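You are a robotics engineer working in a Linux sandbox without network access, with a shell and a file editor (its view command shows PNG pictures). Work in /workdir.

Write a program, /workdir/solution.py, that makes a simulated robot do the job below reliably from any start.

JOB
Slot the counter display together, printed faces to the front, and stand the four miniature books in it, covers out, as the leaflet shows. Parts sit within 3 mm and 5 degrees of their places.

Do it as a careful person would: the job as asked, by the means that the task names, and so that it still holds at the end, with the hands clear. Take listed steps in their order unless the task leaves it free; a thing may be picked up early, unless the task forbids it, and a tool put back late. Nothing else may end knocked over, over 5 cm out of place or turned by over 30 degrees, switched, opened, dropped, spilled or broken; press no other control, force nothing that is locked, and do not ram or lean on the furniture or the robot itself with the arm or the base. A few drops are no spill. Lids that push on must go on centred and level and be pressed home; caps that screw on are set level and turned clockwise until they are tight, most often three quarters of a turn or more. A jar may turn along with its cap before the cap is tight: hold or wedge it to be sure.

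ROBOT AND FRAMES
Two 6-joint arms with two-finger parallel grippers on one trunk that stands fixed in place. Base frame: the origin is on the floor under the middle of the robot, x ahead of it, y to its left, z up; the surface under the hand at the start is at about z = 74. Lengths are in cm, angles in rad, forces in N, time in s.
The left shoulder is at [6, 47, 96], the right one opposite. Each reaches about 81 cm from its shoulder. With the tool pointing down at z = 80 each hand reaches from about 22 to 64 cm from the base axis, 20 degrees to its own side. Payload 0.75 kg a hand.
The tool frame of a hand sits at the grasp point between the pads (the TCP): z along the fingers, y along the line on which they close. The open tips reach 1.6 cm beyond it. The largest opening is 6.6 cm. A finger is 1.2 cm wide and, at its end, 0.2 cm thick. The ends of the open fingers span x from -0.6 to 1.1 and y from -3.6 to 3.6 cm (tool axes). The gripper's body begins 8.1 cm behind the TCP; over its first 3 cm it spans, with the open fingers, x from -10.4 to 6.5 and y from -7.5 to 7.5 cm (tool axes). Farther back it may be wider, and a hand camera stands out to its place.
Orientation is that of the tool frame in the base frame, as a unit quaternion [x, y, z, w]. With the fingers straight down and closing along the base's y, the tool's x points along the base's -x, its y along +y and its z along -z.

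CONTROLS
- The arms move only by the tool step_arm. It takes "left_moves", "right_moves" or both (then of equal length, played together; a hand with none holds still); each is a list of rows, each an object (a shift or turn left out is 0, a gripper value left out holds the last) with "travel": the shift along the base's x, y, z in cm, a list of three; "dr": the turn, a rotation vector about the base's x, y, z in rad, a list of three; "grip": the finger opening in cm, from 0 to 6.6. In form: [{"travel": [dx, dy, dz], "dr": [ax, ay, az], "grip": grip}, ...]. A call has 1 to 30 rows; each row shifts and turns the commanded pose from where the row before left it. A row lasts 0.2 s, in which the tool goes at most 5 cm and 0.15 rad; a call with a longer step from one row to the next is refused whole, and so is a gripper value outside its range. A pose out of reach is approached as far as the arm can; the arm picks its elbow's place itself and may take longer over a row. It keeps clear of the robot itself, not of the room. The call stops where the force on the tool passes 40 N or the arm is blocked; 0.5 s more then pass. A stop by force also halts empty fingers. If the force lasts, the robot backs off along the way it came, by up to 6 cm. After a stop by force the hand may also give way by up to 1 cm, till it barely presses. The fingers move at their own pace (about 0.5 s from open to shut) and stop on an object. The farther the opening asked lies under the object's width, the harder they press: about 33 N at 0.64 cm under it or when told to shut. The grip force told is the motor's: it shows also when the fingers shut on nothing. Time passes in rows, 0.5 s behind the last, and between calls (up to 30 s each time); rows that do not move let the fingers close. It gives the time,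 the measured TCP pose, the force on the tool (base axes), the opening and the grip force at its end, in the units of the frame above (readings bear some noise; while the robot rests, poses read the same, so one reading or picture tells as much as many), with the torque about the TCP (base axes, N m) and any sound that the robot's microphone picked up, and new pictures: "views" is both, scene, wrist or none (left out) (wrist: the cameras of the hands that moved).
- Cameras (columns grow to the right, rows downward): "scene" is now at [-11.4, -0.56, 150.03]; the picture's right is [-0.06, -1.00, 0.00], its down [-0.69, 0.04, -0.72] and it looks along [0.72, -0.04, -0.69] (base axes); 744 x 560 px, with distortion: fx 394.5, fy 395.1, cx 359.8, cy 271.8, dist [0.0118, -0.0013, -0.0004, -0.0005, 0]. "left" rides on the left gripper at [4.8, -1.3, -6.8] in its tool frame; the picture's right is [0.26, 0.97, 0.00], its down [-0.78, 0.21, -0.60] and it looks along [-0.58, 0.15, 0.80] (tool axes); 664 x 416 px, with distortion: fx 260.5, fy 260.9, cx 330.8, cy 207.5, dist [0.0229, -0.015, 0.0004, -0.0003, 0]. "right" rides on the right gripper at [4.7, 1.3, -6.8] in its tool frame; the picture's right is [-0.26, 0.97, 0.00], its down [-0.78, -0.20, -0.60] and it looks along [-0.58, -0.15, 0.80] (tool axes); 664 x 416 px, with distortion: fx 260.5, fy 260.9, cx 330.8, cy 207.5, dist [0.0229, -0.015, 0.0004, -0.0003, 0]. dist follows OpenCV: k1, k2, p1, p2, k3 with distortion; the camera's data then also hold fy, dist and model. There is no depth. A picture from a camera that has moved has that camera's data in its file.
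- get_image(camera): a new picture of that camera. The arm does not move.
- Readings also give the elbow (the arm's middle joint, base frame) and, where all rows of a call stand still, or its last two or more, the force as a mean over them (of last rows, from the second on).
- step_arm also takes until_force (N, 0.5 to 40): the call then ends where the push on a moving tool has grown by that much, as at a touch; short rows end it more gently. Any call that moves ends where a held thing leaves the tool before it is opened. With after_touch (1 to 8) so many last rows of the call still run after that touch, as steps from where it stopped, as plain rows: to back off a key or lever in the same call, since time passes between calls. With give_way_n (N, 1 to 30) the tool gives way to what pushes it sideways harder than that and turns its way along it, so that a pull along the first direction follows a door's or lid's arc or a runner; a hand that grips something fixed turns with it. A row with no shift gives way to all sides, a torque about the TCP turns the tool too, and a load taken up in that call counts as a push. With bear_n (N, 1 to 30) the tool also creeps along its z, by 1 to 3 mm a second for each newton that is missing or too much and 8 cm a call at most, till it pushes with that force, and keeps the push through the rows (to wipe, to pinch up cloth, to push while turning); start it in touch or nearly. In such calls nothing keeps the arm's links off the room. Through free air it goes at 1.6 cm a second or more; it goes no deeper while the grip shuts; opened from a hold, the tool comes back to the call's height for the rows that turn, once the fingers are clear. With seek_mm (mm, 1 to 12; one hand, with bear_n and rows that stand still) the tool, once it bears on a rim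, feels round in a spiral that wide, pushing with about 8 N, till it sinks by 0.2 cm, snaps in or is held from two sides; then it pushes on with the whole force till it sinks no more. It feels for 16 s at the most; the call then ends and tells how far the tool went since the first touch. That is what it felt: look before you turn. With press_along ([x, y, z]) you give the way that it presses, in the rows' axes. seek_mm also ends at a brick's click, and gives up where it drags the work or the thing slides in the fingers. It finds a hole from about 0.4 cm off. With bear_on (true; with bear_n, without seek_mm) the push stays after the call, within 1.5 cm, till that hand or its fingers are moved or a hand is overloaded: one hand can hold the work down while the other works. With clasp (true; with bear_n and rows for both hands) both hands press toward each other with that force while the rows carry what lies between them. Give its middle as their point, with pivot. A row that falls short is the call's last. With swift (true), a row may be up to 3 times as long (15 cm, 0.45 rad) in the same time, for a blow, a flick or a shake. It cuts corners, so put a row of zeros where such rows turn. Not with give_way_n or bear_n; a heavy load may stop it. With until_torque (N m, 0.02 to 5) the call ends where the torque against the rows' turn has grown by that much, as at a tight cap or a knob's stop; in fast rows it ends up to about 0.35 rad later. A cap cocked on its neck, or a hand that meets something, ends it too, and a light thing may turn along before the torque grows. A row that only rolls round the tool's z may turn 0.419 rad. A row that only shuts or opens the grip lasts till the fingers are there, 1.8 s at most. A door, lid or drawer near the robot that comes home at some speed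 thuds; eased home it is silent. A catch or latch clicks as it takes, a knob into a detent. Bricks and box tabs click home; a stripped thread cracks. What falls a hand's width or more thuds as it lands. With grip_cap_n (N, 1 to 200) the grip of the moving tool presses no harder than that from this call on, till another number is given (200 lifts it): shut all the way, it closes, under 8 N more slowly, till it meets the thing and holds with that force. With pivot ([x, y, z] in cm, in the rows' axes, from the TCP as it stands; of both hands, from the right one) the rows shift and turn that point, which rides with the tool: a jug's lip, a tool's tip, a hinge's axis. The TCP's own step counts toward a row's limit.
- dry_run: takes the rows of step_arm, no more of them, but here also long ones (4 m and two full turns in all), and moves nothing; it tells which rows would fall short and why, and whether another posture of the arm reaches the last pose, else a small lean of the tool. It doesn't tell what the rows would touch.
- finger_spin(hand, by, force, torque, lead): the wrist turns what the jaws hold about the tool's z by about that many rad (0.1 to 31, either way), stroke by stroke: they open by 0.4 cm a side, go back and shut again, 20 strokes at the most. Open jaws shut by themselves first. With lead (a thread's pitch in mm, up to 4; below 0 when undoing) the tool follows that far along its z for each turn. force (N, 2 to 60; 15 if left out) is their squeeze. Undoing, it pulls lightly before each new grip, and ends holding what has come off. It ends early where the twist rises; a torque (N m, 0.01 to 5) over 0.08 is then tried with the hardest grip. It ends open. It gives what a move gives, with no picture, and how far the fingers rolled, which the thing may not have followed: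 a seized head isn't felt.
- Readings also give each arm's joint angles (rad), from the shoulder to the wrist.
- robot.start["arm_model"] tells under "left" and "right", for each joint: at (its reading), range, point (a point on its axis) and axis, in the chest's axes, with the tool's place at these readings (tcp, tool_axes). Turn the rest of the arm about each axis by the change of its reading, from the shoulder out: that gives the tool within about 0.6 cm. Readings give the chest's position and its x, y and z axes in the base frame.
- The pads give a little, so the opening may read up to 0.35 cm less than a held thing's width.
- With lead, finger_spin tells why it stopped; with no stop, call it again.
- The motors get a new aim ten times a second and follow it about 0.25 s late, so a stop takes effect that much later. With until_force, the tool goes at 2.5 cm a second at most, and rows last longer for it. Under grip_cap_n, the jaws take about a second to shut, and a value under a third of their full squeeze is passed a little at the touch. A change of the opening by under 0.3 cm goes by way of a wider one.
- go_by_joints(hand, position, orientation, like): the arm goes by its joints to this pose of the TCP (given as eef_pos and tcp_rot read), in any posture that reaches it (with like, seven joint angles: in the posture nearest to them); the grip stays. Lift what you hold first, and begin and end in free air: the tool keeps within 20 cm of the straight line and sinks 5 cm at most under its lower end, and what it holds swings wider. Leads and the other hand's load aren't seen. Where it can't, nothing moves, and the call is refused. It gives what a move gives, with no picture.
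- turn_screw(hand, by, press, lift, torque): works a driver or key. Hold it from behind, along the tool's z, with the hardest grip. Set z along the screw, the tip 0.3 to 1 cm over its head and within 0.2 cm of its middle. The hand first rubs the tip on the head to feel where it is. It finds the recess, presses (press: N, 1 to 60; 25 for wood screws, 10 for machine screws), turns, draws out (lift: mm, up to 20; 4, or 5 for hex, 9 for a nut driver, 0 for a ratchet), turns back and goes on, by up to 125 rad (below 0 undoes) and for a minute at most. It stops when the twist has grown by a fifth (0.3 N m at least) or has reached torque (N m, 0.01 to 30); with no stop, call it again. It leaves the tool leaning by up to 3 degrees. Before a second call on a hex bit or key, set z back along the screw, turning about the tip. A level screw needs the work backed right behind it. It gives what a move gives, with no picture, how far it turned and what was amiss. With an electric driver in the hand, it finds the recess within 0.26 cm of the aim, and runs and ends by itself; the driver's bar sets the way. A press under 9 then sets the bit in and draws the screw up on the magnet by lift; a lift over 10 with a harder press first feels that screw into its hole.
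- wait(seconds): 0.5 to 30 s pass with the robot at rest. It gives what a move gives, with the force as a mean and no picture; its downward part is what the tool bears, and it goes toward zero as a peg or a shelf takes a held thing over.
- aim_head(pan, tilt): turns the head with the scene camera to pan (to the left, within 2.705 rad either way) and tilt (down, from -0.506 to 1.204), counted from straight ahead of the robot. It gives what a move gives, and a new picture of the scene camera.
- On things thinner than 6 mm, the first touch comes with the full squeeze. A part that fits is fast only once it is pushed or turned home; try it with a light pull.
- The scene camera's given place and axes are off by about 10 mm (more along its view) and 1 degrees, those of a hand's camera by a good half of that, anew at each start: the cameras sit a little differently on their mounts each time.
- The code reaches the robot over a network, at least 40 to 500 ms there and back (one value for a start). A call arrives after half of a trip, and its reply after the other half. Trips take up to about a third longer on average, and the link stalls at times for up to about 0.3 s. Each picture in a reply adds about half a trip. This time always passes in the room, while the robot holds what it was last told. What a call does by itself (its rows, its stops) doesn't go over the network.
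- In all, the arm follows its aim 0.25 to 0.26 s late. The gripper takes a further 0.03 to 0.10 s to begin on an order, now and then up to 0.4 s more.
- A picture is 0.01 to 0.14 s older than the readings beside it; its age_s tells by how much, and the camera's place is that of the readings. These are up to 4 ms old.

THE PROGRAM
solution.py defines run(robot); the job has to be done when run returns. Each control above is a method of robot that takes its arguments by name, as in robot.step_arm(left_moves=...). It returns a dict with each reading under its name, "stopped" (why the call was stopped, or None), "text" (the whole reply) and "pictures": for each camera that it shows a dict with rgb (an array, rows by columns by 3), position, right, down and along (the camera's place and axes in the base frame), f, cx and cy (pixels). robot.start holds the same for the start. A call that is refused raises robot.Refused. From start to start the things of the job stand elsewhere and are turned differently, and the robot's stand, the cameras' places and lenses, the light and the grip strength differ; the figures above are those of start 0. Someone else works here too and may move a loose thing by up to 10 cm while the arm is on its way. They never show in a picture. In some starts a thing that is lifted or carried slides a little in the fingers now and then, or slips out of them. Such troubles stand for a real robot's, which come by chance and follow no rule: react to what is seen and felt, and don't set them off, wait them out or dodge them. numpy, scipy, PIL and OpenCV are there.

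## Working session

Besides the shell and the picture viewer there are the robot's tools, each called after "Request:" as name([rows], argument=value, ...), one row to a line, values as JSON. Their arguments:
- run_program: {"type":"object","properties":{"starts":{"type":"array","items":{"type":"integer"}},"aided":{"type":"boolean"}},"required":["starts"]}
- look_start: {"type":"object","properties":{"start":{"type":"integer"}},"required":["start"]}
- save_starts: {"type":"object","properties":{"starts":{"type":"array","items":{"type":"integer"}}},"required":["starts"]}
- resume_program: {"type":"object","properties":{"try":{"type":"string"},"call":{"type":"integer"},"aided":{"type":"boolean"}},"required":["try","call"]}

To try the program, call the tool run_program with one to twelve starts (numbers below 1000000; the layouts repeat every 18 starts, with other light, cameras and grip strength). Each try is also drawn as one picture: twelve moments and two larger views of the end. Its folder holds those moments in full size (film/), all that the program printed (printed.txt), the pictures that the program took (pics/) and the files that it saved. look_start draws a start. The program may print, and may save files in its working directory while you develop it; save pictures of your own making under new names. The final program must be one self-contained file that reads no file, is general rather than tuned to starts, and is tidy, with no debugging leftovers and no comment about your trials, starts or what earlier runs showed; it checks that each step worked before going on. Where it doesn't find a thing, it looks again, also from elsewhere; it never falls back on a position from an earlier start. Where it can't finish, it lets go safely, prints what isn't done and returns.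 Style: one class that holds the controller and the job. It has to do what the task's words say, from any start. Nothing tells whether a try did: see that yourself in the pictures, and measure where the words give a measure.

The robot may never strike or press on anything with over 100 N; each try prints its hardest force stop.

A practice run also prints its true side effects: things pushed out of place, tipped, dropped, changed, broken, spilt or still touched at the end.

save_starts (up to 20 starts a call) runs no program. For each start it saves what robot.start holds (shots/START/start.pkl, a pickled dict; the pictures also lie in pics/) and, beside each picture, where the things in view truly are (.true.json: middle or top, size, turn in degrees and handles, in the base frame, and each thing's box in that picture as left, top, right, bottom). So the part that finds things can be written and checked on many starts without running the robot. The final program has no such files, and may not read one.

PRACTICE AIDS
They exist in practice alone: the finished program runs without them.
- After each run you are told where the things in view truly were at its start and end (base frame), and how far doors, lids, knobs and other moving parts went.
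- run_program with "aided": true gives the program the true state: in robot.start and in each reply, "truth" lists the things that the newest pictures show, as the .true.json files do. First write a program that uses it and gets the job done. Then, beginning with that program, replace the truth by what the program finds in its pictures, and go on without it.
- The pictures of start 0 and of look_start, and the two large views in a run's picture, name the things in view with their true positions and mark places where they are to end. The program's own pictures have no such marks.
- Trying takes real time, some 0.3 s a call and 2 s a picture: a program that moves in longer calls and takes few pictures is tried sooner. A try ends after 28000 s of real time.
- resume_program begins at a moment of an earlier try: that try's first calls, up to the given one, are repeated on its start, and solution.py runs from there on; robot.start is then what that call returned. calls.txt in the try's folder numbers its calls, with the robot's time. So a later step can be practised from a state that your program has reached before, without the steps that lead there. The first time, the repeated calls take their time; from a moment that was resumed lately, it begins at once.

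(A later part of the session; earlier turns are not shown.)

```bash
cd /workdir; cat src/a_geom.py src/b_vision.py
```

```text
"""Slots the counter display together and stands the four books in it.

Lengths are in cm.  A pose is a 4 x 4 matrix.  A part's own axes have x to the
right, y to the back and z up, with the origin under the middle of its foot.
"""
from collections import Counter
from contextlib import suppress
from itertools import product
from types import SimpleNamespace as Record

import cv2
import numpy as np
from scipy.sparse.csgraph import dijkstra
from scipy.spatial.transform import Rotation

TABLE_Z = 74.0
BOARD = 0.8
SPACING = 0.15
DEG = np.pi / 180
HANDS = ("left", "right")
BOOKS = ("red", "green", "yellow", "blue")


# ---------------------------------------------------------------- poses

def shift(x=0.0, y=0.0, z=0.0):
    return twist([x, y, z, 0, 0, 0])


def turn(x=0.0, y=0.0, z=0.0):
    """The pose of a rotation vector that is given in degrees."""
    return twist([0, 0, 0, x * DEG, y * DEG, z * DEG])


def twist(six):
    pose = np.eye(4)
    pose[:3, :3] = cv2.Rodrigues(np.array(six[3:], float))[0]
    pose[:3, 3] = six[:3]
    return pose


def rotvec(matrix):
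    return Rotation.from_matrix(matrix[:3, :3]).as_rotvec()


def inverse(pose):
    back = np.eye(4)
    back[:3, :3] = pose[:3, :3].T
    back[:3, 3] = -pose[:3, 3] @ pose[:3, :3]
    return back


def carry(pose, points):
    return np.asarray(points, float) @ pose[:3, :3].T + pose[:3, 3]


def yaw_of(pose):
    return np.arctan2(pose[1, 0], pose[0, 0]) / DEG


def wrap(degrees):
    return (degrees + 180) % 360 - 180


def spread(x, y, z, about_x, about_y, about_z):
    """Standard deviations of a pose, given in cm and degrees."""
    return np.array([x, y, z, about_x * DEG, about_y * DEG, about_z * DEG])


# ---------------------------------------------------------------- shapes

# Log brightness (facing up), redness and blueness, relative to the table.
PAINTS = {
    "table": (0.0, 0.0, 0.0), "room": (-0.6, 0.0, 0.0),
    "plinth": (-0.57, 0.16, 0.31), "bevel": (-0.75, 0.16, 0.31), "slot": (-1.3, 0.15, 0.3),
    "violet": (-0.2, 0.25, 0.25), "pink": (0.05, 0.37, 0.17), "teal": (-0.33, -0.54, 0.28),
    "gold": (-0.17, 0.22, -0.95), "wood": (-0.78, 0.25, -0.35), "rim": (0.05, 0.12, 0.08),
    "step": (0.2, 0.04, 0.1), "clip": (0.05, 0.03, -0.02), "pages": (0.13, 0.07, -0.16),
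    "plain": (0.25, 0.04, -0.03), "dot": (0.1, 0.05, -0.05), "spot": (-0.25, 0.15, 0.3),
    "red": (-0.82, 0.92, -0.65), "green": (-0.5, -0.38, -0.15),
    "yellow": (-0.25, 0.18, -1.1), "blue": (-0.55, -0.29, 0.55),
}
SHADE = 0.55
LIGHT = 0.35


def tone(paint, up):
    """The colour to expect of a face whose normal has this upward part."""
    return np.array(PAINTS[paint]) - [SHADE * (1 - max(up, -0.3)), 0, 0]


def prism(outline, front, back, paints):
    """An anticlockwise outline in x and z, drawn out from y = front to back.

    paints are those of the front and of the back, and a function that gives
    the paint of the wall between two points of the outline."""
    outline = [tuple(point) for point in outline]
    sides = list(zip(outline, outline[1:] + outline[:1]))
    faces, edges = [], []
    cuts = sorted({x for x, _ in outline})
    for a, b in zip(cuts, cuts[1:]):
        spans = [np.interp([a, b], *zip(*sorted(side))) for side in sides
                 if min(side)[0] <= a and max(side)[0] >= b]
        low, high = sorted(spans, key=sum)
        strip = [(a, low[0]), (b, low[1]), (b, high[1]), (a, high[0])]
        faces.append(([(x, front, z) for x, z in strip], paints[0]))
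        faces.append(([(x, back, z) for x, z in strip[::-1]], paints[1]))
    for p, q in sides:
        wall = [(p[0], front, p[1]), (p[0], back, p[1]), (q[0], back, q[1]), (q[0], front, q[1])]
        faces.append((wall, paints[2](p, q)))
        edges += [(wall[0], wall[3]), (wall[1], wall[2]), (wall[0], wall[1])]
    return faces, edges


def block(xs, ys, zs, paint, front=None, left=None):
    outline = [(xs[0], zs[0]), (xs[1], zs[0]), (xs[1], zs[1]), (xs[0], zs[1])]
    walls = lambda p, q: left if left and p[0] == q[0] == xs[0] else paint
    return prism(outline, *ys, (front or paint, front or paint, walls))


def card(outline, paint, back=None):
    return prism(outline, -0.15, 0.15, (paint, back or paint, lambda p, q: "rim"))


def solid(pieces, boxes=None, dots=(), dot_paints=None, marks=None, title=None):
    """Faces for casting rays, points along the edges for fitting, boxes to keep clear of.

    marks are spots, their normal and two paints: they show the first paint,
    and the spots that lie opposite show the second.  title are lettered spots on the same face."""
    quads = np.array([quad for faces, _ in pieces for quad, _ in faces], float)
    normals = np.cross(quads[:, 2] - quads[:, 0], quads[:, 3] - quads[:, 1])
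    areas = np.linalg.norm(normals, axis=1) / 2
    points, ways, order, line = [], [], [], []
    for number, (a, b) in enumerate(np.array([e for _, edges in pieces for e in edges], float)):
        length = np.linalg.norm(b - a)
        count = int(max(1, length // SPACING))
        points.append(a + np.outer((np.arange(count) + 0.5) / count, b - a))
        ways.append(np.tile((b - a) / length, (count, 1)))
        order.append(np.arange(count) - count // 2)
        line.append(np.full(count, number))
    printed = sum(map(len, points))
    angles = np.arange(16) * np.pi / 8
    for x, z in dots:
        points.append(np.c_[x + 0.55 * np.cos(angles), np.full(16, -0.151), z + 0.55 * np.sin(angles)])
        ways.append(np.c_[-np.sin(angles), np.zeros(16), np.cos(angles)])
        order.append(np.arange(16))
        line.append(np.full(16, len(line)))
    points, order = np.vstack(points), np.concatenate(order)
    printed = np.arange(len(points)) >= printed
    low, high = quads.min((0, 1)), quads.max((0, 1))
    return Record(
        quads=quads, normals=normals / (2 * areas[:, None]), areas=areas,
        paints=np.array([PAINTS[paint] for faces, _ in pieces for _, paint in faces]),
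        points=points, ways=np.vstack(ways), order=order, line=np.concatenate(line),
        printed=printed, dot_paints=dot_paints, marks=marks, title=title, low=low, high=high,
        boxes=np.array(boxes or [(low, high)], float), rim=points[(order % 8 == 0) & ~printed])


def cross_panel(height, slot, paint, rows, dot):
    outline = [(-9, 0)]
    for x in (-7.5, 7.5):
        outline += [(x - 0.33, 0), (x - 0.18, 0.15), (x - 0.18, slot),
                    (x + 0.18, slot), (x + 0.18, 0.15), (x + 0.33, 0)]
    outline += [(9, 0), (9, height - 0.4), (8.6, height), (-8.6, height), (-9, height - 0.4)]
    dots = [(x, height - 1.6 - 3 * row) for x in np.linspace(-6.5, 6.5, 7) for row in range(rows)]
    return solid([card(outline, paint, "plain")], dots=dots, dot_paints=(dot, paint))


def make_shapes():
    groove = [(-10, 0), (10, 0), (10, 2)]
    for x in (7.5, -7.5):
        groove += [(x + 0.33, 2), (x + 0.18, 1.85), (x + 0.18, 0.6),
                   (x - 0.18, 0.6), (x - 0.18, 1.85), (x - 0.33, 2)]
    groove.append((-10, 2))
    walls = lambda p, q: ("plinth" if {p[1], q[1]} <= {0, 2} else "bevel" if 2 in (p[1], q[1]) else "slot")
    side = [(-5.8, 0), (5.8, 0), (6, 0.2), (6, 15.2), (5.8, 15.4), (4.15, 15.4), (3.98, 15.23),
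            (3.98, 9.9), (3.62, 9.9), (3.62, 15.23), (3.45, 15.4), (-0.45, 9.35), (-0.62, 9.18),
            (-0.62, 5.95), (-0.98, 5.95), (-0.98, 9.18), (-1.15, 9.35), (-4.2, 5.0), (-4.37, 4.83),
            (-4.37, 3.2), (-4.73, 3.2), (-4.73, 4.83), (-4.9, 5.0), (-6, 5.0), (-6, 0.2)]
    sign = [(-7.5, 2), (7.5, 2), (7.5, 6.8), (7.15, 7.65), (6.3, 8), (-6.3, 8), (-7.15, 7.65), (-7.5, 6.8)]

    def rails(x, y, long, gap, top, across=True):
        spans = [(-gap / 2 - 0.4, -gap / 2), (gap / 2, gap / 2 + 0.4)]
        if across:
            return [block((x - long, x + long), (y + a, y + b), (BOARD, top), "wood") for a, b in spans]
        return [block((x + a, x + b), (y - long, y + long), (BOARD, top), "wood") for a, b in spans]

    shapes = {
        "plinth": solid([prism(groove, -6.06, 6.06, ("plinth", "plinth", walls)),
                         block((-10, 10), (-7.3, -6.06), (0, 2), "plinth"),
                         block((-10, 10), (6.06, 7.3), (0, 2), "plinth"),
                         block((-6, 6), (-7.32, -7.3), (0.45, 1.55), "gold")],
                        marks=(corners(np.linspace(-5, 5, 11), [-7.33], [0.85, 1.15]), (0, -1, 0), "gold", "plinth")),
        "step": solid([block((-7.2, 7.2), (-2, 2), (0, 6), "step")]),
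        "back": cross_panel(17, 8.5, "pink", 5, "spot"),
        "middle": cross_panel(8.8, 4.55, "teal", 3, "dot"),
        "lip": cross_panel(3.6, 1.8, "pink", 1, "dot"),
        "header": solid([card(sign, "gold", "plain"),
                         block((-3.5, 3.5), (-0.45, -0.18), (0, 2.8), "clip"),
                         (block((-3.5, 3.5), (0.18, 0.45), (0, 2.8), "clip")[0], [])]),
        "side holder": solid([block((-10, 10), (-13.5, 13.5), (0, BOARD), "wood")]
                             + rails(-3.5, 6, 5, 0.38, 2.2, False) + rails(3.5, 6, 5, 0.38, 2.2, False),
                             [((-10, -13.5, 0), (10, 13.5, BOARD)), ((-4.2, 1, 0), (4.2, 11, 2.2))]),
        "cross holder": solid([block((-10, 10), (-15, 15), (0, BOARD), "wood")]
                              + rails(0, -13, 6, 0.38, 2) + rails(0, 0.5, 2.5, 1.0, 2)
                              + rails(0, 6.8, 6, 0.38, 2) + rails(0, 12.2, 6, 0.38, 2),
                              [((-10, -15, 0), (10, 15, BOARD)), ((-6, -13.7, 0), (6, -12.3, 2)),
                               ((-6, -0.5, 0), (6, 13, 2))]),
    }
    stairs = [((x, -0.15, 0), (6, 0.15, z)) for x, z in
              ((-6, 5), (-4.2, 6.4), (-3.2, 7.9), (-2.2, 9.4), (-0.45, 10.9), (0.5, 12.4), (1.5, 13.9), (2.5, 15.4))]
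    shapes["left side"] = shapes["right side"] = solid([card(side, "violet")], stairs)
    for book in BOOKS:
        spine = corners([-2.81], [-0.5, 0, 0.5], np.linspace(1, 7.2, 8))
        shapes[book] = solid([block((-2.8, 2.8), (-1.1, 1.1), (0, 8.2), "pages", book, book)],
                             marks=(spine, (-1, 0, 0), book, "pages"),
                             title=corners([-2.81], np.linspace(-0.5, 0.5, 5), np.linspace(4.6, 7.4, 15)))
    return shapes


def finger_points(gap, sign):
    """The corners of a finger's blade and of its root, in the tool's axes."""
    blade = [(0.78, 0, 1.73), (-0.2, 0, 1.73), (0.78, 0.22, 1.73), (-0.2, 0.22, 1.73),
             (1.64, 0.43, -2.5), (1.64, 2.03, -2.5), (-1.73, 0.43, -2.5), (-1.73, 2.03, -2.5)]
    root = [(x, y, z) for x, z in ((1.7, -2.5), (2.75, -3.5), (2.95, -4.6), (2.7, -6.2), (2.0, -8.1),
                                   (-1.73, -2.5), (-2.64, -5), (-2.64, -8.1))
            for y in (0.43 - 0.1 * (z + 2.5), 2.2 - 0.25 * max(z + 2.5, -3))]
    return [(np.array(part) + [0, gap / 2, 0]) * [1, sign, 1] for part in (blade, root)]


def finger_shape(gap):
    """The three edges of each finger that its own camera sees in outline."""
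    lines = [((0.78, 0, 1.735), (-0.197, 0, 1.735), 0.25, 0.75, 5),
             ((-0.197, 0, 1.735), (-2.638, 0.68, -5), 0.06, 0.8, 20),
             ((0.781, 0.216, 1.735), (1.642, 2.035, -2.5), 0.06, 0.8, 20)]
    points, ways, inner = [], [], []
    for sign in (1, -1):
        for a, b, first, last, count in lines:
            along = np.linspace(first, last, count)[:, None]
            spots = (np.add(a, along * np.subtract(b, a)) + [0, gap / 2, 0]) * [1, sign, 1]
            points.append(spots)
            ways.append(np.tile(np.subtract(b, a) * [1, sign, 1], (count, 1)))
            inner.append(np.c_[np.full(count, 0.2), np.full(count, sign * (gap / 2 + 0.4)), spots[:, 2] - 0.6])
    line = np.concatenate([np.full(len(spots), number) for number, spots in enumerate(points)])
    return np.vstack(points), np.vstack(ways), np.vstack(inner), line


def corners(xs, ys, zs):
    return np.array([(x, y, z) for x in xs for y in ys for z in zs], float)


HAND_BOXES = np.array([[(-2.4, -7.5, -11.2), (2.4, 7.5, -8.1)],
                       [(-3, -3.5, -22), (3, 3.5, -11)],
                       [(-10.6, -2.3, -15.5), (-3, 2.3, -9.8)],
                       [(2.4, -2.5, -9.0), (6.5, 2.5, -6.5)]])


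# ---------------------------------------------------------------- pictures

def colours_of(logs):
    """Brightness, redness and blueness, from the logarithms of red, green and blue."""
    return cv2.transform(logs, np.array([[1 / 3, 1 / 3, 1 / 3], [1, -1, 0], [-0.5, -0.5, 1]], np.float32))


def develop(picture, white):
    """A picture with its lens data, and its colours in the terms of PAINTS.

    Burnt-out highlights are taken for white."""
    rgb = picture["rgb"].astype(np.float32)
    logs = np.log(rgb / np.float32(white) + 0.02)
    logs = np.where(rgb >= 253, logs.max(2, keepdims=True), logs)
    return Record(rgb=rgb, colours=colours_of(logs), size=np.array(rgb.shape[1::-1]),
                  focal=np.array([picture["f"], picture.get("fy", picture["f"])]),
                  centre=np.array([picture["cx"], picture["cy"]]),
                  dist=np.array(picture.get("dist", np.zeros(5)), float), known=None, maps={})


def table_white(picture):
    """The red, green and blue of the table's top in a picture."""
    view = develop(picture, 255)
    pixels = project(view, carry(inverse(camera_pose(picture)), corners(range(34, 68), range(-55, 56), [TABLE_Z])))
    spots = lookup(cv2.blur(view.rgb, (5, 5)), pixels[within(view, pixels, 5), None])
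    logs, sound = np.log(spots[:, 0] + 1), spots.max((1, 2)) < 251
    if sound.sum() < 100:
        raise RuntimeError("the table is not to be seen")
    colours = colours_of(logs[:, None])[:, 0]
    grey = bright = sound & (colours[:, 0] >= np.percentile(colours[sound, 0], 55))
    for reach in (0.2, 0.1, 0.05):
        apart = np.hypot(*(colours[:, 1:] - np.median(colours[grey, 1:], 0)).T)
        grey = bright & (apart <= max(reach, np.percentile(apart[bright], 10)))
    return np.exp(np.percentile(colours[grey | ~sound, 0], 50) + np.median(logs[grey] - colours[grey, :1], 0))


def camera_pose(picture):
    pose = np.eye(4)
    axes = np.array([picture["right"], picture["down"], picture["along"]], float).T
    pose[:3, :3] = Rotation.from_matrix(axes).as_matrix()
    pose[:3, 3] = picture["position"]
    return pose


def project(view, points):
    """The pixels of points that are given in the camera's axes."""
    flat = points[..., :2] / np.maximum(points[..., 2:], 0.05)
    x, y = flat[..., 0], flat[..., 1]
    square = np.minimum(x * x + y * y, 3.0)
    k1, k2, p1, p2 = view.dist[:4]
    bent = flat * (1 + square * (k1 + k2 * square))[..., None]
    bent[..., 0] += 2 * p1 * np.clip(x * y, -2, 2) + p2 * (square + 2 * np.minimum(x * x, 3))
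    bent[..., 1] += 2 * p2 * np.clip(x * y, -2, 2) + p1 * (square + 2 * np.minimum(y * y, 3))
    return bent * view.focal + view.centre


def within(view, pixels, margin):
    return np.all((pixels > margin) & (pixels < view.size - 1 - margin), axis=-1)


def lookup(image, pixels):
    pixels = pixels.astype(np.float32)
    return cv2.remap(image, pixels[..., 0], pixels[..., 1], cv2.INTER_LINEAR, borderMode=cv2.BORDER_REPLICATE)


def hull_mask(view, hulls):
    """Where convex things, given by their corners in the camera's axes, show."""
    mask = np.zeros(view.size[::-1], np.uint8)
    steps = np.linspace(0, 1, 9)[:, None, None, None]
    for hull in hulls:
        if hull[:, 2].min() < 1:
            hull = (hull[:, None] * steps + hull[None] * (1 - steps)).reshape(-1, 3)
        hull = hull[hull[:, 2] > 0.4]
        if len(hull) > 2:
            outline = cv2.convexHull(np.round(project(view, hull)).astype(np.int32))
            cv2.fillConvexPoly(mask, outline, 1)
    return mask


def table_front(view, camera):
    """The x of the table's near edge, where the picture first becomes as light and grey as the table's top."""
    xs, ys = np.arange(18, 44, 0.25), np.arange(-45, 46, 1.5)
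    pixels = project(view, carry(inverse(camera), corners(xs, ys, [TABLE_Z]))).reshape(len(xs), len(ys), 2)
    colours = lookup(view.colours, pixels)
    top = np.mean((colours[..., 0] > -0.25) & (np.linalg.norm(colours[..., 1:], axis=2) < 0.08), axis=1)
    if top.max() < 0.25:
        raise RuntimeError("the table is not to be seen")
    return xs[np.argmax(top > 0.5 * top.max())]


def cast(bodies, camera, rays, front=0.0):
    """The depth and the expected colour of what rays (x, y, 1) meet first.

    bodies are pairs of a shape and its pose in the camera's axes.  The table begins at x = front."""
    up = camera[2, :3]
    slope = rays @ up
    depth = np.where(slope < -1e-3, (TABLE_Z - camera[2, 3]) / np.minimum(slope, -1e-3), 1e4)
    spot = camera[:2, 3] + depth[:, None] * (rays @ camera[:2, :3].T)
    on_table = (spot[:, 0] > front) & (spot[:, 0] < 90) & (np.abs(spot[:, 1]) < 70)
    colour = np.where(on_table[:, None], PAINTS["table"], PAINTS["room"])
    for shape, pose in bodies:
        quads, normals = carry(pose, shape.quads), shape.normals @ pose[:3, :3].T
        offsets = np.einsum("fi,fi->f", quads[:, 0], normals)
        facing = np.flatnonzero((offsets < 0) & (quads[..., 2].max(1) > 0))
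        chosen = np.arange(len(rays))
        if len(facing) and quads[..., 2].min() > 0.1:
            flat = (quads[..., :2] / quads[..., 2:]).reshape(-1, 2)
            chosen = np.flatnonzero(np.all((rays[:, :2] >= flat.min(0)) & (rays[:, :2] <= flat.max(0)), 1))
        if not len(facing) or not len(chosen):
            continue
        quads = quads[facing]
        walls = np.cross(np.roll(quads, -1, 1), quads).transpose(1, 2, 0)
        ray, face = np.nonzero((rays[chosen] @ walls).min(0) >= 0)
        ray, face = chosen[ray], facing[face]
        far = offsets[face] / np.minimum(np.einsum("ni,ni->n", rays[ray], normals[face]), -1e-9)
        order = np.argsort(-far)
        order = order[far[order] < depth[ray[order]]]
        ray, face = ray[order], face[order]
        depth[ray] = far[order]
        colour[ray] = shape.paints[face]
        colour[ray, 0] -= SHADE * (1 - np.maximum(normals[face] @ up, -0.3))
    return depth, colour


def image_normals(view, points, ways):
    """The normals of edges in the picture, and their pixels for each cm."""
    run = (ways[:, :2] - points[:, :2] / points[:, 2:] * ways[:, 2:]) / points[:, 2:] * view.focal[0]
    pace = np.linalg.norm(run, axis=1) + 1e-6
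    return np.c_[run[:, 1], -run[:, 0]] / pace[:, None], pace


def visible_edges(view, camera, bodies, wanted, pitch):
    """Points on the edges of the wanted bodies that the camera should see.

    They lie about pitch pixels apart and come with the colours that are to be
    expected before and behind the edge."""
    found = []
    for number, name in enumerate(wanted):
        shape, pose = bodies[name]
        points = carry(pose, shape.points)
        normal, pace = image_normals(view, points, shape.ways @ pose[:3, :3].T)
        stride = 2 ** np.clip(np.round(np.log2(pitch / (pace * SPACING))), 0, np.where(shape.printed, 2, 6))
        legible = points @ pose[:3, 1] / (points ** 2).sum(1) * view.focal[0] > 2.5 * view.aside
        keep = ((shape.order % stride == 0) & (legible | ~shape.printed) & (points[:, 2] > 2)
                & within(view, project(view, points), 3))
        found.append([column[keep] for column in (np.full(len(keep), name), shape.line + 1000 * number,
                                                  points, normal, shape.printed)])
    name, line, points, normal, printed = columns = [np.concatenate(column) for column in zip(*found)]
    if len(name):
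        keep = lookup(view.hidden, project(view, points)[:, None])[:, 0] == 0
        keep &= cast(bodies.values(), camera, points / points[:, 2:])[0] > points[:, 2] - 0.03
        name, line, points, normal, printed = (column[keep] for column in columns)
    rays, beside = points / points[:, 2:], np.c_[normal, np.zeros(len(name))] * view.aside / view.focal[0]
    colours = cast(bodies.values(), camera, np.vstack([rays - beside, rays + beside]), view.front)[1]
    before, behind = np.split(colours, 2)
    for owner in np.unique(name[printed]):
        dots = printed & (name == owner)
        behind[dots], before[dots] = (tone(paint, 0) for paint in bodies[owner][0].dot_paints)
    keep = np.linalg.norm((behind - before) * [LIGHT, 1, 1], axis=1) > 0.08
    return Record(name=name[keep], line=line[keep], points=points[keep], normal=normal[keep],
                  before=before[keep], behind=behind[keep])


def edge_scores(view, edges, pixels):
    """How well the picture shows each expected edge at pixels along its normal."""
    weights = np.array([LIGHT, 1, 1], np.float32)
    along_edge = edges.normal[:, None, ::-1] * [1.0, -1.0]
    line = sum(lookup(view.colours, pixels + step * along_edge) for step in (-1, 0, 1)) / 3 * weights
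    line = cv2.blur(line, (3, 1))
    before, behind = line[:, :-8], line[:, 8:]
    want_before, want_behind = ((side * weights).astype(np.float32)[:, None] for side in (edges.before, edges.behind))
    want, rise = want_behind - want_before, behind - before
    size = np.linalg.norm(want, axis=2)
    along = np.maximum((rise * want).sum(2) / size, 0)
    agree = along / (np.linalg.norm(rise, axis=2) + 0.01)
    off = np.array([before - want_before, behind - want_behind])
    off[..., 0] -= np.clip(off[..., 0].mean(0), -1.3 * LIGHT, 0)
    misfit = (off ** 2).sum((0, 3)) / (0.1 + 0.25 * size) ** 2
    score = np.tanh(along / (0.05 + 0.3 * size)) * agree ** 2 / (1 + (misfit / 3) ** 2)
    return score * (lookup(view.hidden, pixels[:, 4:-4]) == 0)


def finger_edges(view, tool, hand):
    """Points on the outline of the camera's own fingers, with outward normals."""
    points, ways, inner, line = finger_shape(view.gap)
    points = carry(tool, points)
    normal, _ = image_normals(view, points, ways @ tool[:3, :3].T)
    outward = project(view, points) - project(view, carry(tool, inner))
    normal *= np.sign((outward * normal).sum(1))[:, None]
    return Record(name=np.full(len(points), hand), line=line, points=points, normal=normal)


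def finger_scores(view, edges, pixels):
    """How well a black finger ends at pixels along each normal."""
    line = cv2.blur(lookup(view.colours, pixels), (3, 1))
    before, behind = line[:, :-8], line[:, 8:]
    black = (before[..., 0] < -0.9) & (np.linalg.norm(before[..., 1:], axis=2) < 0.3)
    return black * np.tanh(np.maximum(behind[..., 0] - np.maximum(before[..., 0], -1.7), 0) / 0.6)


def edge_peaks(view, pixels, steps, score):
    """The places where the colour changes most steeply, with their scores."""
    raw = cv2.blur(lookup(view.rgb, pixels), (3, 1))
    steep = np.linalg.norm(raw[:, 5:-3] - raw[:, 3:-5], axis=2)
    left, middle, right = steep[:, :-2], steep[:, 1:-1], steep[:, 2:]
    fine = 0.5 * (left - right) / np.minimum(left - 2 * middle + right, -1e-3)
    places = steps[1:-1] + (steps[1] - steps[0]) * np.clip(fine, -0.5, 0.5)
    worth = score[:, 1:-1] * (middle > left) * (middle >= right) * middle / (middle + 2)
    best = np.argsort(-worth, axis=1)[:, :4]
    return np.take_along_axis(places, best, 1), np.take_along_axis(worth, best, 1)


def edge_pull(view, camera, points, normal):
    """Pixels along the normal for each cm that points move along the base's axes."""
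    sideways = normal * view.focal / points[:, 2:]
    inward = -(sideways * points[:, :2]).sum(1) / points[:, 2]
    return np.c_[sideways, inward] @ camera[:3, :3].T
```

```bash
cd /workdir; cat src/c_fit.py src/d_arm.py src/e_search.py
```

```text
# ---------------------------------------------------------------- fitting

def frame(pose, parent=None, shape=None):
    return Record(pose=pose, parent=parent, shape=shape)


def lineage(frames, name):
    return [] if name is None else [name] + lineage(frames, frames[name].parent)


def placed(frames, name):
    """The pose of a frame in the base's axes."""
    return np.eye(4) if name is None else placed(frames, frames[name].parent) @ frames[name].pose


def attach(frames, name, parent):
    frames[name].pose = inverse(placed(frames, parent)) @ placed(frames, name)
    frames[name].parent = parent


def bodies_before(frames, camera, but=()):
    """The shapes of the things, with their poses in a camera's axes."""
    return {name: (part.shape, inverse(camera) @ placed(frames, name))
            for name, part in frames.items() if part.shape and name not in but}


def slopes_of(frames, view, edges, free):
    """Pixels that each edge point moves along its normal with the free frames."""
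    camera = placed(frames, view.camera)
    pull, spots = edge_pull(view, camera, edges.points, edges.normal), carry(camera, edges.points)
    names, owner = np.unique(edges.name, return_inverse=True)
    slopes = [np.zeros((len(pull), 0))]
    for name in free:
        pose = placed(frames, name)
        moved = np.array([name in lineage(frames, other) for other in names], float)[owner]
        moved -= name in lineage(frames, view.camera)
        slopes += [part @ pose[:3, :3] * moved[:, None] for part in (pull, np.cross(spots - pose[:3, 3], pull))]
    return np.hstack(slopes)


def measure(frames, view, wanted, free, doubt, pitch):
    """Looks for the edges of the wanted things in one picture.

    doubt is a square root of the covariance of the free frames.  Where a hand
    is what is wanted, it is the outline of the camera's own fingers."""
    camera = placed(frames, view.camera)
    if wanted[0] in HANDS:
        edges, scores = finger_edges(view, inverse(frames[view.camera].pose), wanted[0]), finger_scores
    else:
        edges, scores = visible_edges(view, camera, bodies_before(frames, camera), wanted, pitch), edge_scores
    if not len(edges.name):
        return None
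    slopes = slopes_of(frames, view, edges, free)
    reach = np.clip(2.5 * np.percentile(np.linalg.norm(slopes @ doubt, axis=1), 90) + 3, 4, 80)
    steps = np.arange(-np.ceil(3 * reach / view.aside) - 4, np.ceil(3 * reach / view.aside) + 5) * view.aside / 3
    pixels = project(view, edges.points)[:, None] + steps[:, None] * edges.normal[:, None]
    score = scores(view, edges, pixels) * within(view, pixels[:, 4:-4], 1)
    places, worth = edge_peaks(view, pixels, steps[4:-4], score)
    _, line, count = np.unique(edges.line, return_inverse=True, return_counts=True)
    return Record(name=edges.name, slopes=slopes, steps=steps[4:-4], score=score, places=places,
                  worth=worth, weight=1 / np.sqrt(1 + count[line] / 4))


def rough_step(sights, step, offset, doubt, random):
    """Adds to a step, within doubt, what puts most edge points on edges, by ever narrower sampling."""
    rows = [np.abs(sight.slopes @ doubt).max(1) > 0.1 for sight in sights]
    parts = [(sight.slopes[chosen], sight.score[chosen].astype(np.float32), sight.weight[chosen], sight.steps)
             for sight, chosen in zip(sights, rows) if chosen.any()]
    if not parts:
        return step
    _, sizes, modes = np.linalg.svd(np.vstack([part[0] for part in parts]) @ doubt, full_matrices=False)
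    modes = modes[sizes / np.sqrt(sum(map(np.sum, rows))) > 0.25]
    if not len(modes):
        return step
    doubt = doubt @ modes.T

    def merit(draws, root):
        total = -0.5 * ((draws + offset @ modes.T) ** 2).sum(1)
        for slopes, score, weight, steps in parts:
            stride = steps[1] - steps[0]
            blur = np.clip(0.3 * np.median(np.linalg.norm(slopes @ doubt @ root, axis=1)), 0.7, 5) / stride
            wide = cv2.GaussianBlur(cv2.dilate(score, np.ones((1, 2 * int(blur) + 1))), (6 * int(blur) + 3, 1), blur)
            columns = ((slopes @ doubt @ draws.T + (slopes @ step - steps[0])[:, None]) / stride).astype(np.float32)
            lines = np.repeat(np.arange(len(score), dtype=np.float32)[:, None], len(draws), 1)
            total += weight @ cv2.remap(wide, columns, lines, cv2.INTER_LINEAR)
        return total

    ends = [np.zeros(len(modes))]
    for width in (1.4, 0.9, 0.4):
        mean, root = ends[0], np.eye(len(modes)) * width
        for _ in range(3 + len(modes)):
            draws = mean + random.standard_normal((40 + 50 * len(modes), len(modes))) @ root.T
            draws[0] = mean
            best = draws[np.argsort(-merit(draws, root))[:6 + 3 * len(modes)]]
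            mean = best[:len(best) // 2].mean(0)
            root = np.linalg.cholesky(0.8 * np.cov(best.T).reshape(len(modes), -1) + 0.2 * root @ root.T)
        ends.append(mean)
    return step + doubt @ ends[np.argmax(merit(np.array(ends), 0 * root))]


def fine_step(sights, offset, sigma, widths):
    """The least-squares step onto the nearest edges, and its covariance."""
    slopes, places, worth, weight = (np.concatenate([getattr(sight, key) for sight in sights])
                                     for key in ("slopes", "places", "worth", "weight"))
    slopes = slopes * sigma
    step = np.zeros(len(sigma))
    for width in widths:
        share = worth * np.exp(-0.5 * ((places - (slopes @ step)[:, None]) / width) ** 2)
        share /= share.sum(1, keepdims=True) + 0.08
        trust = (share * worth).sum(1) * weight ** 2 / (0.6 * width) ** 2
        aim = (share * places).sum(1) / (share.sum(1) + 1e-9)
        normal = slopes.T @ (slopes * trust[:, None]) + np.eye(len(sigma))
        step = np.linalg.solve(normal, slopes.T @ (trust * aim) - offset)
    return step * sigma, np.linalg.inv(normal) * np.outer(sigma, sigma)


def fit(frames, views, wanted, free, rough=(1.0, 0.4), pitch=7):
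    """Moves the free frames till the wanted things lie on their edges in the pictures.

    free gives each frame's standard deviations about its own axes.  The result
    tells for each thing how many edge points should show, and what share does,
    in all pictures together and in the best one."""
    sigma = np.concatenate([np.maximum(free[name], 1e-6) for name in free])
    first = {name: frames[name].pose for name in free}
    moved, covariance = np.zeros(len(sigma)), np.diag(sigma ** 2)
    random = np.random.default_rng(0)
    stages = list(rough) + [(2.0, 1.6, 1.3, 1.1), (1.2, 1.0, 0.8, 0.8), (0.8, 0.7, 0.7)]
    for stage in stages:
        doubt = np.diag(sigma) * (stage if np.isscalar(stage) else 0)
        sights = [measure(frames, view, wanted, free, doubt, pitch * (1.5 if np.isscalar(stage) else 1))
                  for view in views]
        sights = [sight for sight in sights if sight]
        if not sights:
            nothing = dict.fromkeys(wanted, 0)
            return Record(count=nothing, share=nothing, best=nothing, sigma=free)
        if np.isscalar(stage):
            step = np.zeros(len(sigma))
            for own in np.arange(len(sigma)).reshape(-1, 6):
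                step = rough_step(sights, step, (moved / sigma)[own] * stage, doubt[:, own], random)
        else:
            step, covariance = fine_step(sights, moved / sigma, sigma, stage)
        moved += step
        for name, six in zip(free, moved.reshape(-1, 6)):
            frames[name].pose = first[name] @ twist(six)
    result = Record(count={}, share={}, best={}, sigma=dict(zip(free, np.sqrt(np.diag(covariance)).reshape(-1, 6))))
    worths = [(sight.worth * (np.abs(sight.places - (sight.slopes @ step)[:, None]) < 1.3)).max(1) for sight in sights]
    for name in wanted:
        counts = np.array([np.sum(sight.name == name) for sight in sights])
        hits = np.array([np.minimum(worth[sight.name == name] / 0.4, 1).sum() for sight, worth in zip(sights, worths)])
        result.count[name], result.share[name] = counts.sum(), hits.sum() / max(counts.sum(), 1)
        result.best[name] = np.max(hits / np.maximum(counts, 25))
    return result


# ---------------------------------------------------------------- arms

MOTORS = [0, 1, 3, 4, 5, 6]


def forward(arm, angles):
    """The tool's poses, and the poses of the six links, for rows of joint angles."""
    angles = np.atleast_2d(angles)
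    pose, links = np.eye(4), []
    for axis, point, angle in zip(arm.axes, arm.points, angles.T):
        step = np.tile(np.eye(4), (len(angle), 1, 1))
        step[:, :3, :3] = Rotation.from_rotvec(np.outer(angle, axis)).as_matrix()
        step[:, :3, 3] = point - step[:, :3, :3] @ point
        pose = pose @ step
        links.append(pose)
    return pose @ arm.tool, links


def make_arm(model, chest):
    """The arm's geometry with all joints at zero."""
    axes = np.array(model["axis"], float)[MOTORS]
    tool = shift(*np.add(model["tcp"], chest))
    tool[:3, :3] = Rotation.from_matrix(np.transpose(model["tool_axes"])).as_matrix()
    arm = Record(axes=axes / np.linalg.norm(axes, axis=1, keepdims=True), tool=tool,
                 points=np.array(model["point"], float)[MOTORS] + chest)
    tools, links = forward(arm, -np.array(model["at"])[MOTORS])
    return Record(tool=tools[0], limits=np.array(model["range"])[MOTORS],
                  axes=np.array([link[0, :3, :3] @ axis for link, axis in zip(links, arm.axes)]),
                  points=np.array([carry(link[0], point) for link, point in zip(links, arm.points)]))


def backward(arm, poses):
    """Joint angles for poses of the tool, and how far (cm) they are from any limit."""
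    poses = np.reshape(poses, (-1, 4, 4))
    shoulder, elbow, wrist = arm.points[[1, 2, 4]]
    ahead = np.append((wrist - shoulder)[:2], 0) / np.hypot(*(wrist - shoulder)[:2])
    left = np.cross([0, 0, 1], ahead)
    upper, fore = (complex(part @ ahead, part[2]) for part in (elbow - shoulder, wrist - elbow))
    to = poses[:, :3] @ np.append(carry(inverse(arm.tool), wrist), 1) - shoulder
    far = np.linalg.norm(to, axis=1)
    bend = -np.arccos(np.clip((far ** 2 - abs(upper) ** 2 - abs(fore) ** 2) / (2 * abs(upper * fore)), -1, 1))
    rise = np.arcsin(to[:, 2] / far) - np.angle(abs(upper) + abs(fore) * np.exp(1j * bend))
    angles = np.zeros((len(poses), 6))
    angles[:, 0] = np.arctan2(to @ left, to @ ahead) * np.sign(arm.axes[0, 2])
    angles[:, 1] = (np.angle(upper) - rise) * np.sign(arm.axes[1] @ left)
    angles[:, 2] = (np.angle(fore / upper) - bend) * np.sign(arm.axes[2] @ left)
    basis = np.c_[np.cross(arm.axes[4], arm.axes[3]), arm.axes[4], arm.axes[3]]
    forearm = forward(arm, angles)[1][2][:, :3, :3]
    rest = basis.T @ forearm.transpose(0, 2, 1) @ poses[:, :3, :3] @ arm.tool[:3, :3].T @ basis
    angles[:, 3] = np.arctan2(rest[:, 1, 2], rest[:, 0, 2])
    angles[:, 4] = np.arccos(np.clip(rest[:, 2, 2], -1, 1))
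    angles[:, 5] = np.arctan2(rest[:, 2, 1], -rest[:, 2, 0]) * np.sign(arm.axes[5] @ arm.axes[3])
    low = np.maximum(arm.limits[:, 0], [-9, -9, -9, -1.9, 0.2, -9])
    high = np.minimum(arm.limits[:, 1], [9, 9, 9, 1.9, 9, 9])
    room = 25 * np.minimum(angles - low, high - angles).min(1)
    return angles, np.minimum(room, abs(upper) + abs(fore) - far)


def jacobian(arm, angles):
    """How the tool shifts and turns, in the base's axes, with each joint."""
    tools, links = forward(arm, angles)
    axes = np.array([link[0, :3, :3] @ axis for link, axis in zip(links, arm.axes)])
    points = np.array([carry(link[0], point) for link, point in zip(links, arm.points)])
    return np.vstack([np.cross(axes, tools[0, :3, 3] - points).T, axes.T])


def friction(arm, angles):
    """For rows of angles, what each joint's aim needs against sag, and half the span in which friction holds it."""
    wrist = forward(arm, angles)[1][2][:, :2] @ np.append(arm.points[4], 1)
    lever = np.outer(np.linalg.norm(wrist - arm.points[1, :2], axis=1), [0, 1, 0, 0, 0, 0])
    return (([0, 0, -9, 0, 2, 0] - 0.41 * lever) / 1000,
            np.maximum([2.5, -2.5, 7, 3, 4, 2.5] + 0.36 * lever, 2.5) / 1000)


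def difference(pose, other):
    """The shift and turn, in the base's axes, that take the other pose to this one."""
    return np.concatenate([pose[:3, 3] - other[:3, 3], rotvec(pose[:3, :3] @ other[:3, :3].T)])


def displaced(poses, six):
    """Poses shifted, and turned about their own origins, in the base's axes."""
    poses = np.array(poses)
    poses[..., :3, :3] = twist(six)[:3, :3] @ poses[..., :3, :3]
    poses[..., :3, 3] += six[:3]
    return poses


def line(start, end, pace):
    """Poses along a straight line, its start left out, at most pace (cm) apart."""
    six = difference(end, start)
    count = int(max(np.linalg.norm(six[:3]), 25 * np.linalg.norm(six[3:])) / pace) + 1
    return np.array([displaced(start, six * (step + 1) / count) for step in range(count)])


def limb_boxes(arm, angles):
    """Boxes, as pose and two corners, around the upper arm and the forearm."""
    links = forward(arm, angles)[1]
    boxes = []
    for link, start, end, thick in ((1, 1, 2, 5.0), (2, 2, 4, 3.5)):
        along = arm.points[end] - arm.points[start]
        length = np.linalg.norm(along)
        pose = shift(*arm.points[start])
        pose[:3, :3] = np.c_[along / length, arm.axes[1], np.cross(along / length, arm.axes[1])]
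        boxes.append((links[link][0] @ pose, np.array([-3, -4, -thick]), np.array([length + 2, 4, thick])))
    return boxes


def box_corners(box):
    pose, low, high = box
    return carry(pose, corners(*zip(low, high)))


def box_distance(poses, points, box):
    """For each pose, how far points that ride on it stay outside a box; below zero inside."""
    pose, low, high = box
    local = (inverse(pose)[:3] @ poses).astype(np.float32)
    local[..., 3] -= (low + high) / 2
    spots = local.transpose(1, 0, 2).reshape(-1, 4) @ np.c_[points, np.ones(len(points))].T.astype(np.float32)
    beyond = np.abs(spots.reshape(3, len(poses), -1)) - ((high - low) / 2).astype(np.float32)[:, None, None]
    deepest = beyond.max(0).min(1)
    beyond = np.maximum(beyond, 0, out=beyond)
    return np.sqrt(np.einsum("ipn,ipn->pn", beyond, beyond).min(1)) + np.minimum(deepest, 0)


def box_skin(low, high, pitch):
    """Points all over the faces of a box."""
    points = corners(*(np.linspace(a, b, int((b - a) / pitch) + 2) for a, b in zip(low, high)))
    return points[np.any(np.isclose(points, low) | np.isclose(points, high), axis=1)]


# ---------------------------------------------------------------- searching

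def likeness(colours, want):
    """From 0 to 1, how well colours go with an expected one."""
    slack = 0.035 + 0.22 * np.hypot(want[1], want[2])
    return np.exp(-0.5 * (((colours - want) / [0.5, slack, slack]) ** 2).sum(-1))


def paint_map(view, paint, up):
    """For each pixel, what speaks for or against a face with this paint.

    A book's glossy cover is paler where it faces up.  Where the
    view has the colours of the known things, what those explain does not count."""
    if (paint, up) not in view.maps:
        sheen = 0.2 * up * any(paint == PAINTS[book] for book in BOOKS)
        alike = likeness(view.colours, np.array(paint) * (1 - sheen) - [SHADE * (1 - up), 0, 0])
        bare = np.exp(-0.5 * (view.colours[..., 1:] ** 2).sum(2) / 0.035 ** 2)
        worth = 0.35 if paint == PAINTS["pages"] else 1.0
        if view.known is not None:
            worth = 1 - np.minimum(1.3 * likeness(view.known * [0, 1, 1], np.multiply(paint, [0, 1, 1])), 1) ** 2
        score = worth * np.minimum(1.5 * alike, 1) - (1 - alike) * (0.2 + 0.8 * bare)
        view.maps[paint, up] = np.pad(np.where(view.hidden, 0, score), 1).astype(np.float32)
    return view.maps[paint, up]


def with_known(frames, view, name):
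    """A view together with the depths and colours that the things but for this one should give it."""
    camera, size = placed(frames, view.camera), tuple(view.size)
    pixels = np.dstack(np.meshgrid(*(np.arange(1.5, length, 4) for length in size)))
    rays = np.c_[(pixels.reshape(-1, 2) - view.centre) / view.focal, np.ones(pixels.size // 2)]
    known = np.column_stack(cast(bodies_before(frames, camera, [name]).values(), camera, rays, view.front))
    known = cv2.resize(known.reshape(len(pixels), -1, 4).astype(np.float32), size)
    return Record(**{**vars(view), "depths": np.pad(known[..., 0], 1), "known": known[..., 1:], "maps": {}})


def skin(pieces, count):
    """Points spread over shapes at their poses, with their normals and paints."""
    quads = np.vstack([carry(pose, shape.quads) for shape, pose in pieces])
    normals = np.vstack([shape.normals @ pose[:3, :3].T for shape, pose in pieces])
    paints = np.vstack([shape.paints for shape, _ in pieces])
    areas = np.concatenate([shape.areas for shape, _ in pieces])
    face = np.searchsorted(np.cumsum(areas), (np.arange(count) + 0.5) / count * areas.sum())
    u, v = (np.outer([0.7549, 0.5698], np.arange(count)) % 1)[..., None]
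    a, b, c, d = quads[face].transpose(1, 0, 2)
    return (a + u * (b - a)) * (1 - v) + (d + u * (c - d)) * v, normals[face], paints[face]


def colour_match(view, camera, surface, stance, spots, least):
    """How well a picture shows a surface's colours, in this stance, at each of the spots.

    No pixel counts under least."""
    points, normals, paints = surface
    normals, back = normals @ stance[:3, :3].T, inverse(camera)
    kinds, kind = np.unique(np.c_[paints, normals[:, 2] > 0.6], axis=0, return_inverse=True)
    total = np.zeros(len(spots))
    for number, (*paint, up) in enumerate(kinds):
        chosen = (kind.ravel() == number) & (normals[:, 2] > -0.6)
        seen = (carry(back, spots)[:, None] + carry(stance, points[chosen]) @ camera[:3, :3]).astype(np.float32)
        weight = -np.einsum("spi,pi->sp", seen, normals[chosen] @ camera[:3, :3]) / np.linalg.norm(seen, axis=2)
        pixels = seen[..., :2] / np.maximum(seen[..., 2:], 0.1) * view.focal + view.centre + 1.5
        column, row = np.clip(pixels, 0, view.size + 1).astype(int).transpose(2, 0, 1)
        if view.known is not None:
            weight *= view.depths[row, column] > seen[..., 2] - 2.5
        total += (np.maximum(paint_map(view, tuple(paint), up)[row, column], least) * np.maximum(weight, 0)).sum(1)
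    return 4 * total / len(points)


def search(frames, views, group, ways, xs, ys, height):
    """The best few places for a thing with all that stands in it, as matches and poses.

    Each of the ways to stand is tried all over the ranges of x and y, raised by
    what the function height gives for the ground there.  A picture in which
    other things hide a place has no say in it."""
    shape = frames[group[0]].shape
    pieces = [(frames[name].shape, inverse(placed(frames, group[0])) @ placed(frames, name)) for name in group]
    surface = skin(pieces, 240 * min(len(pieces), 2))
    pitch = min(1.2, np.sort(shape.high - shape.low)[1] / 8)
    if group[0] in CARDS:
        views, pitch = [with_known(frames, view, group[0]) for view in views], max(pitch, 0.8)

    def matches(spots, ways, least=-1.0):
        spots[:, 2] = height(spots)
        total = np.zeros((len(ways), len(spots)))
        for view in views:
            camera = placed(frames, view.camera)
            points = carry(inverse(camera), np.vstack([spots + [0, 0, rise] for rise in (2, shape.high[2])]))
            rays = points / np.maximum(points[:, 2:], 0.1)
            depth = cast(bodies_before(frames, camera, group).values(), camera, rays)[0]
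            clear = (depth > points[:, 2] - 5).reshape(2, -1).any(0)
            if clear.any():
                total[:, clear] += [colour_match(view, camera, surface, way, spots[clear], least) for way in ways]
        return total / len(views)

    spots = corners(np.arange(*xs, 3 * pitch), np.arange(*ys, 3 * pitch), [0])
    rough = matches(spots, ways[::min(len(ways) // 4, 53)], -0.1 if group[0] in BOOKS + CARDS else -1.0)
    spots = spots[np.argsort(-rough.max(0))[:16]]
    spots = (spots[:, None] + corners([-pitch, 0, pitch], [-pitch, 0, pitch], [0])).reshape(-1, 3)
    match = matches(spots, ways)
    best = []
    for stance, spot in zip(*np.unravel_index(np.argsort(-match, axis=None)[:400], match.shape)):
        pose = shift(*spots[spot]) @ ways[stance]
        box = carry(pose, corners(*zip(shape.low, shape.high)))
        apart = (np.linalg.norm(box[:, None] - other, axis=2).min(1).max() > 2 * pitch for *_, other in best)
        if len(best) < 4 and all(apart):
            best.append((match[stance, spot], pose, box))
    return [entry[:2] for entry in best]


def stances(shape, yaws, tilts=((0, 0),)):
    """Poses of a shape that is tilted about x and y and then turned.

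    Its middle is over the origin and its lowest corner on the ground."""
    poses = np.array([turn(z=yaw) @ turn(y=about_y) @ turn(x=about_x) for about_x, about_y in tilts for yaw in yaws])
    poses[:, :2, 3] = -poses[:, :2, 2] * shape.high[2] / 2
    poses[:, 2, 3] = -(poses[:, 2, :3] @ corners(*zip(shape.low, shape.high)).T).min(1)
    return poses


def level(pose):
    return abs(pose[2, 2]) > np.cos(2 * DEG)


def half_turns(shape):
    """What turns a shape back to front, and what turns it upside down, in its own place."""
    return turn(z=180), shift(z=shape.high[2]) @ turn(x=180)


def glimpse(frames, view, pose, spots, normal):
    """The colours at spots on a face at this pose, and how well each of them shows."""
    camera = placed(frames, view.camera)
    pose = inverse(camera) @ pose
    points = carry(pose, spots)
    pixels = project(view, points)
    open_by = -(pose[:3, :3] @ normal) @ points.T / (points ** 2).sum(1) * view.focal[0]
    shown = (within(view, pixels, 3) & (points[:, 2] > 2) & (open_by > 1.2)
             & (lookup(view.hidden, pixels[:, None])[:, 0] == 0))
    if shown.any():
        points = points[shown]
        depth = cast(bodies_before(frames, camera).values(), camera, points / points[:, 2:])[0]
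        shown[shown] = depth > points[:, 2] - 0.1
    return lookup(view.colours, pixels[:, None])[:, 0], shown * np.minimum(open_by / 3, 2)


def facing_vote(frames, view, name):
    """Above zero where a thing's marks show it as it is, below where it is back to front."""
    shape, pose = frames[name].shape, placed(frames, name)
    spots, normal, *paints = shape.marks
    leanings = []
    for way in (pose, pose @ half_turns(shape)[0]):
        colours, weights = glimpse(frames, view, way, spots, normal)
        first, second = (tone(paint, way[2, :3] @ normal) * [LIGHT, 1, 1] for paint in paints)
        share = (colours * [LIGHT, 1, 1] - second) @ (first - second) / np.sum((first - second) ** 2)
        leanings.append(np.mean(weights * np.clip(2.5 * (share - 0.3), -0.85, 0.85)))
    return leanings[0] - leanings[1]


def cover_vote(frames, view, name):
    """Above zero where a book shows a bold title on its front cover, below where it does so on its back.

    The title is dark on the yellow book, and pale on the others."""
    spots = corners(np.linspace(-1.9, 1.9, 20), [-1.11], np.linspace(6.15, 7.1, 6))
    lettered, blank = np.abs(spots[:, 0]) < 1, np.abs(spots[:, 0]) > 1.4
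    leanings = []
    for half in (0, 180):
        colours, weights = glimpse(frames, view, placed(frames, name) @ turn(z=half), spots, (0, -1, 0))
        ink = (colours[lettered, 0].mean() - colours[blank, 0].mean()) * (-1 if name == "yellow" else 1)
        leanings.append(weights.min() * np.clip(10 * (ink - 0.12), -0.85, 0.85))
    return leanings[0] - leanings[1]


def title_vote(frames, view, name):
    """Above zero where a thing shows lettering in its title's place, below where it does so upside down."""
    shape, pose = frames[name].shape, placed(frames, name)
    if shape.title is None:
        return 0.0
    halves = [glimpse(frames, view, way, shape.title, shape.marks[1]) for way in (pose, pose @ half_turns(shape)[1])]
    weights = np.minimum(halves[0][1], halves[1][1])
    weights = np.minimum(weights[1:], weights[:-1]) * (np.diff(shape.title[:, 1]) == 0)
    upper, lower = (np.mean(weights * np.abs(np.diff(colours[:, 0]))) for colours, _ in halves)
    return weights.mean() * (upper - lower) / (upper + lower + 0.03)
```

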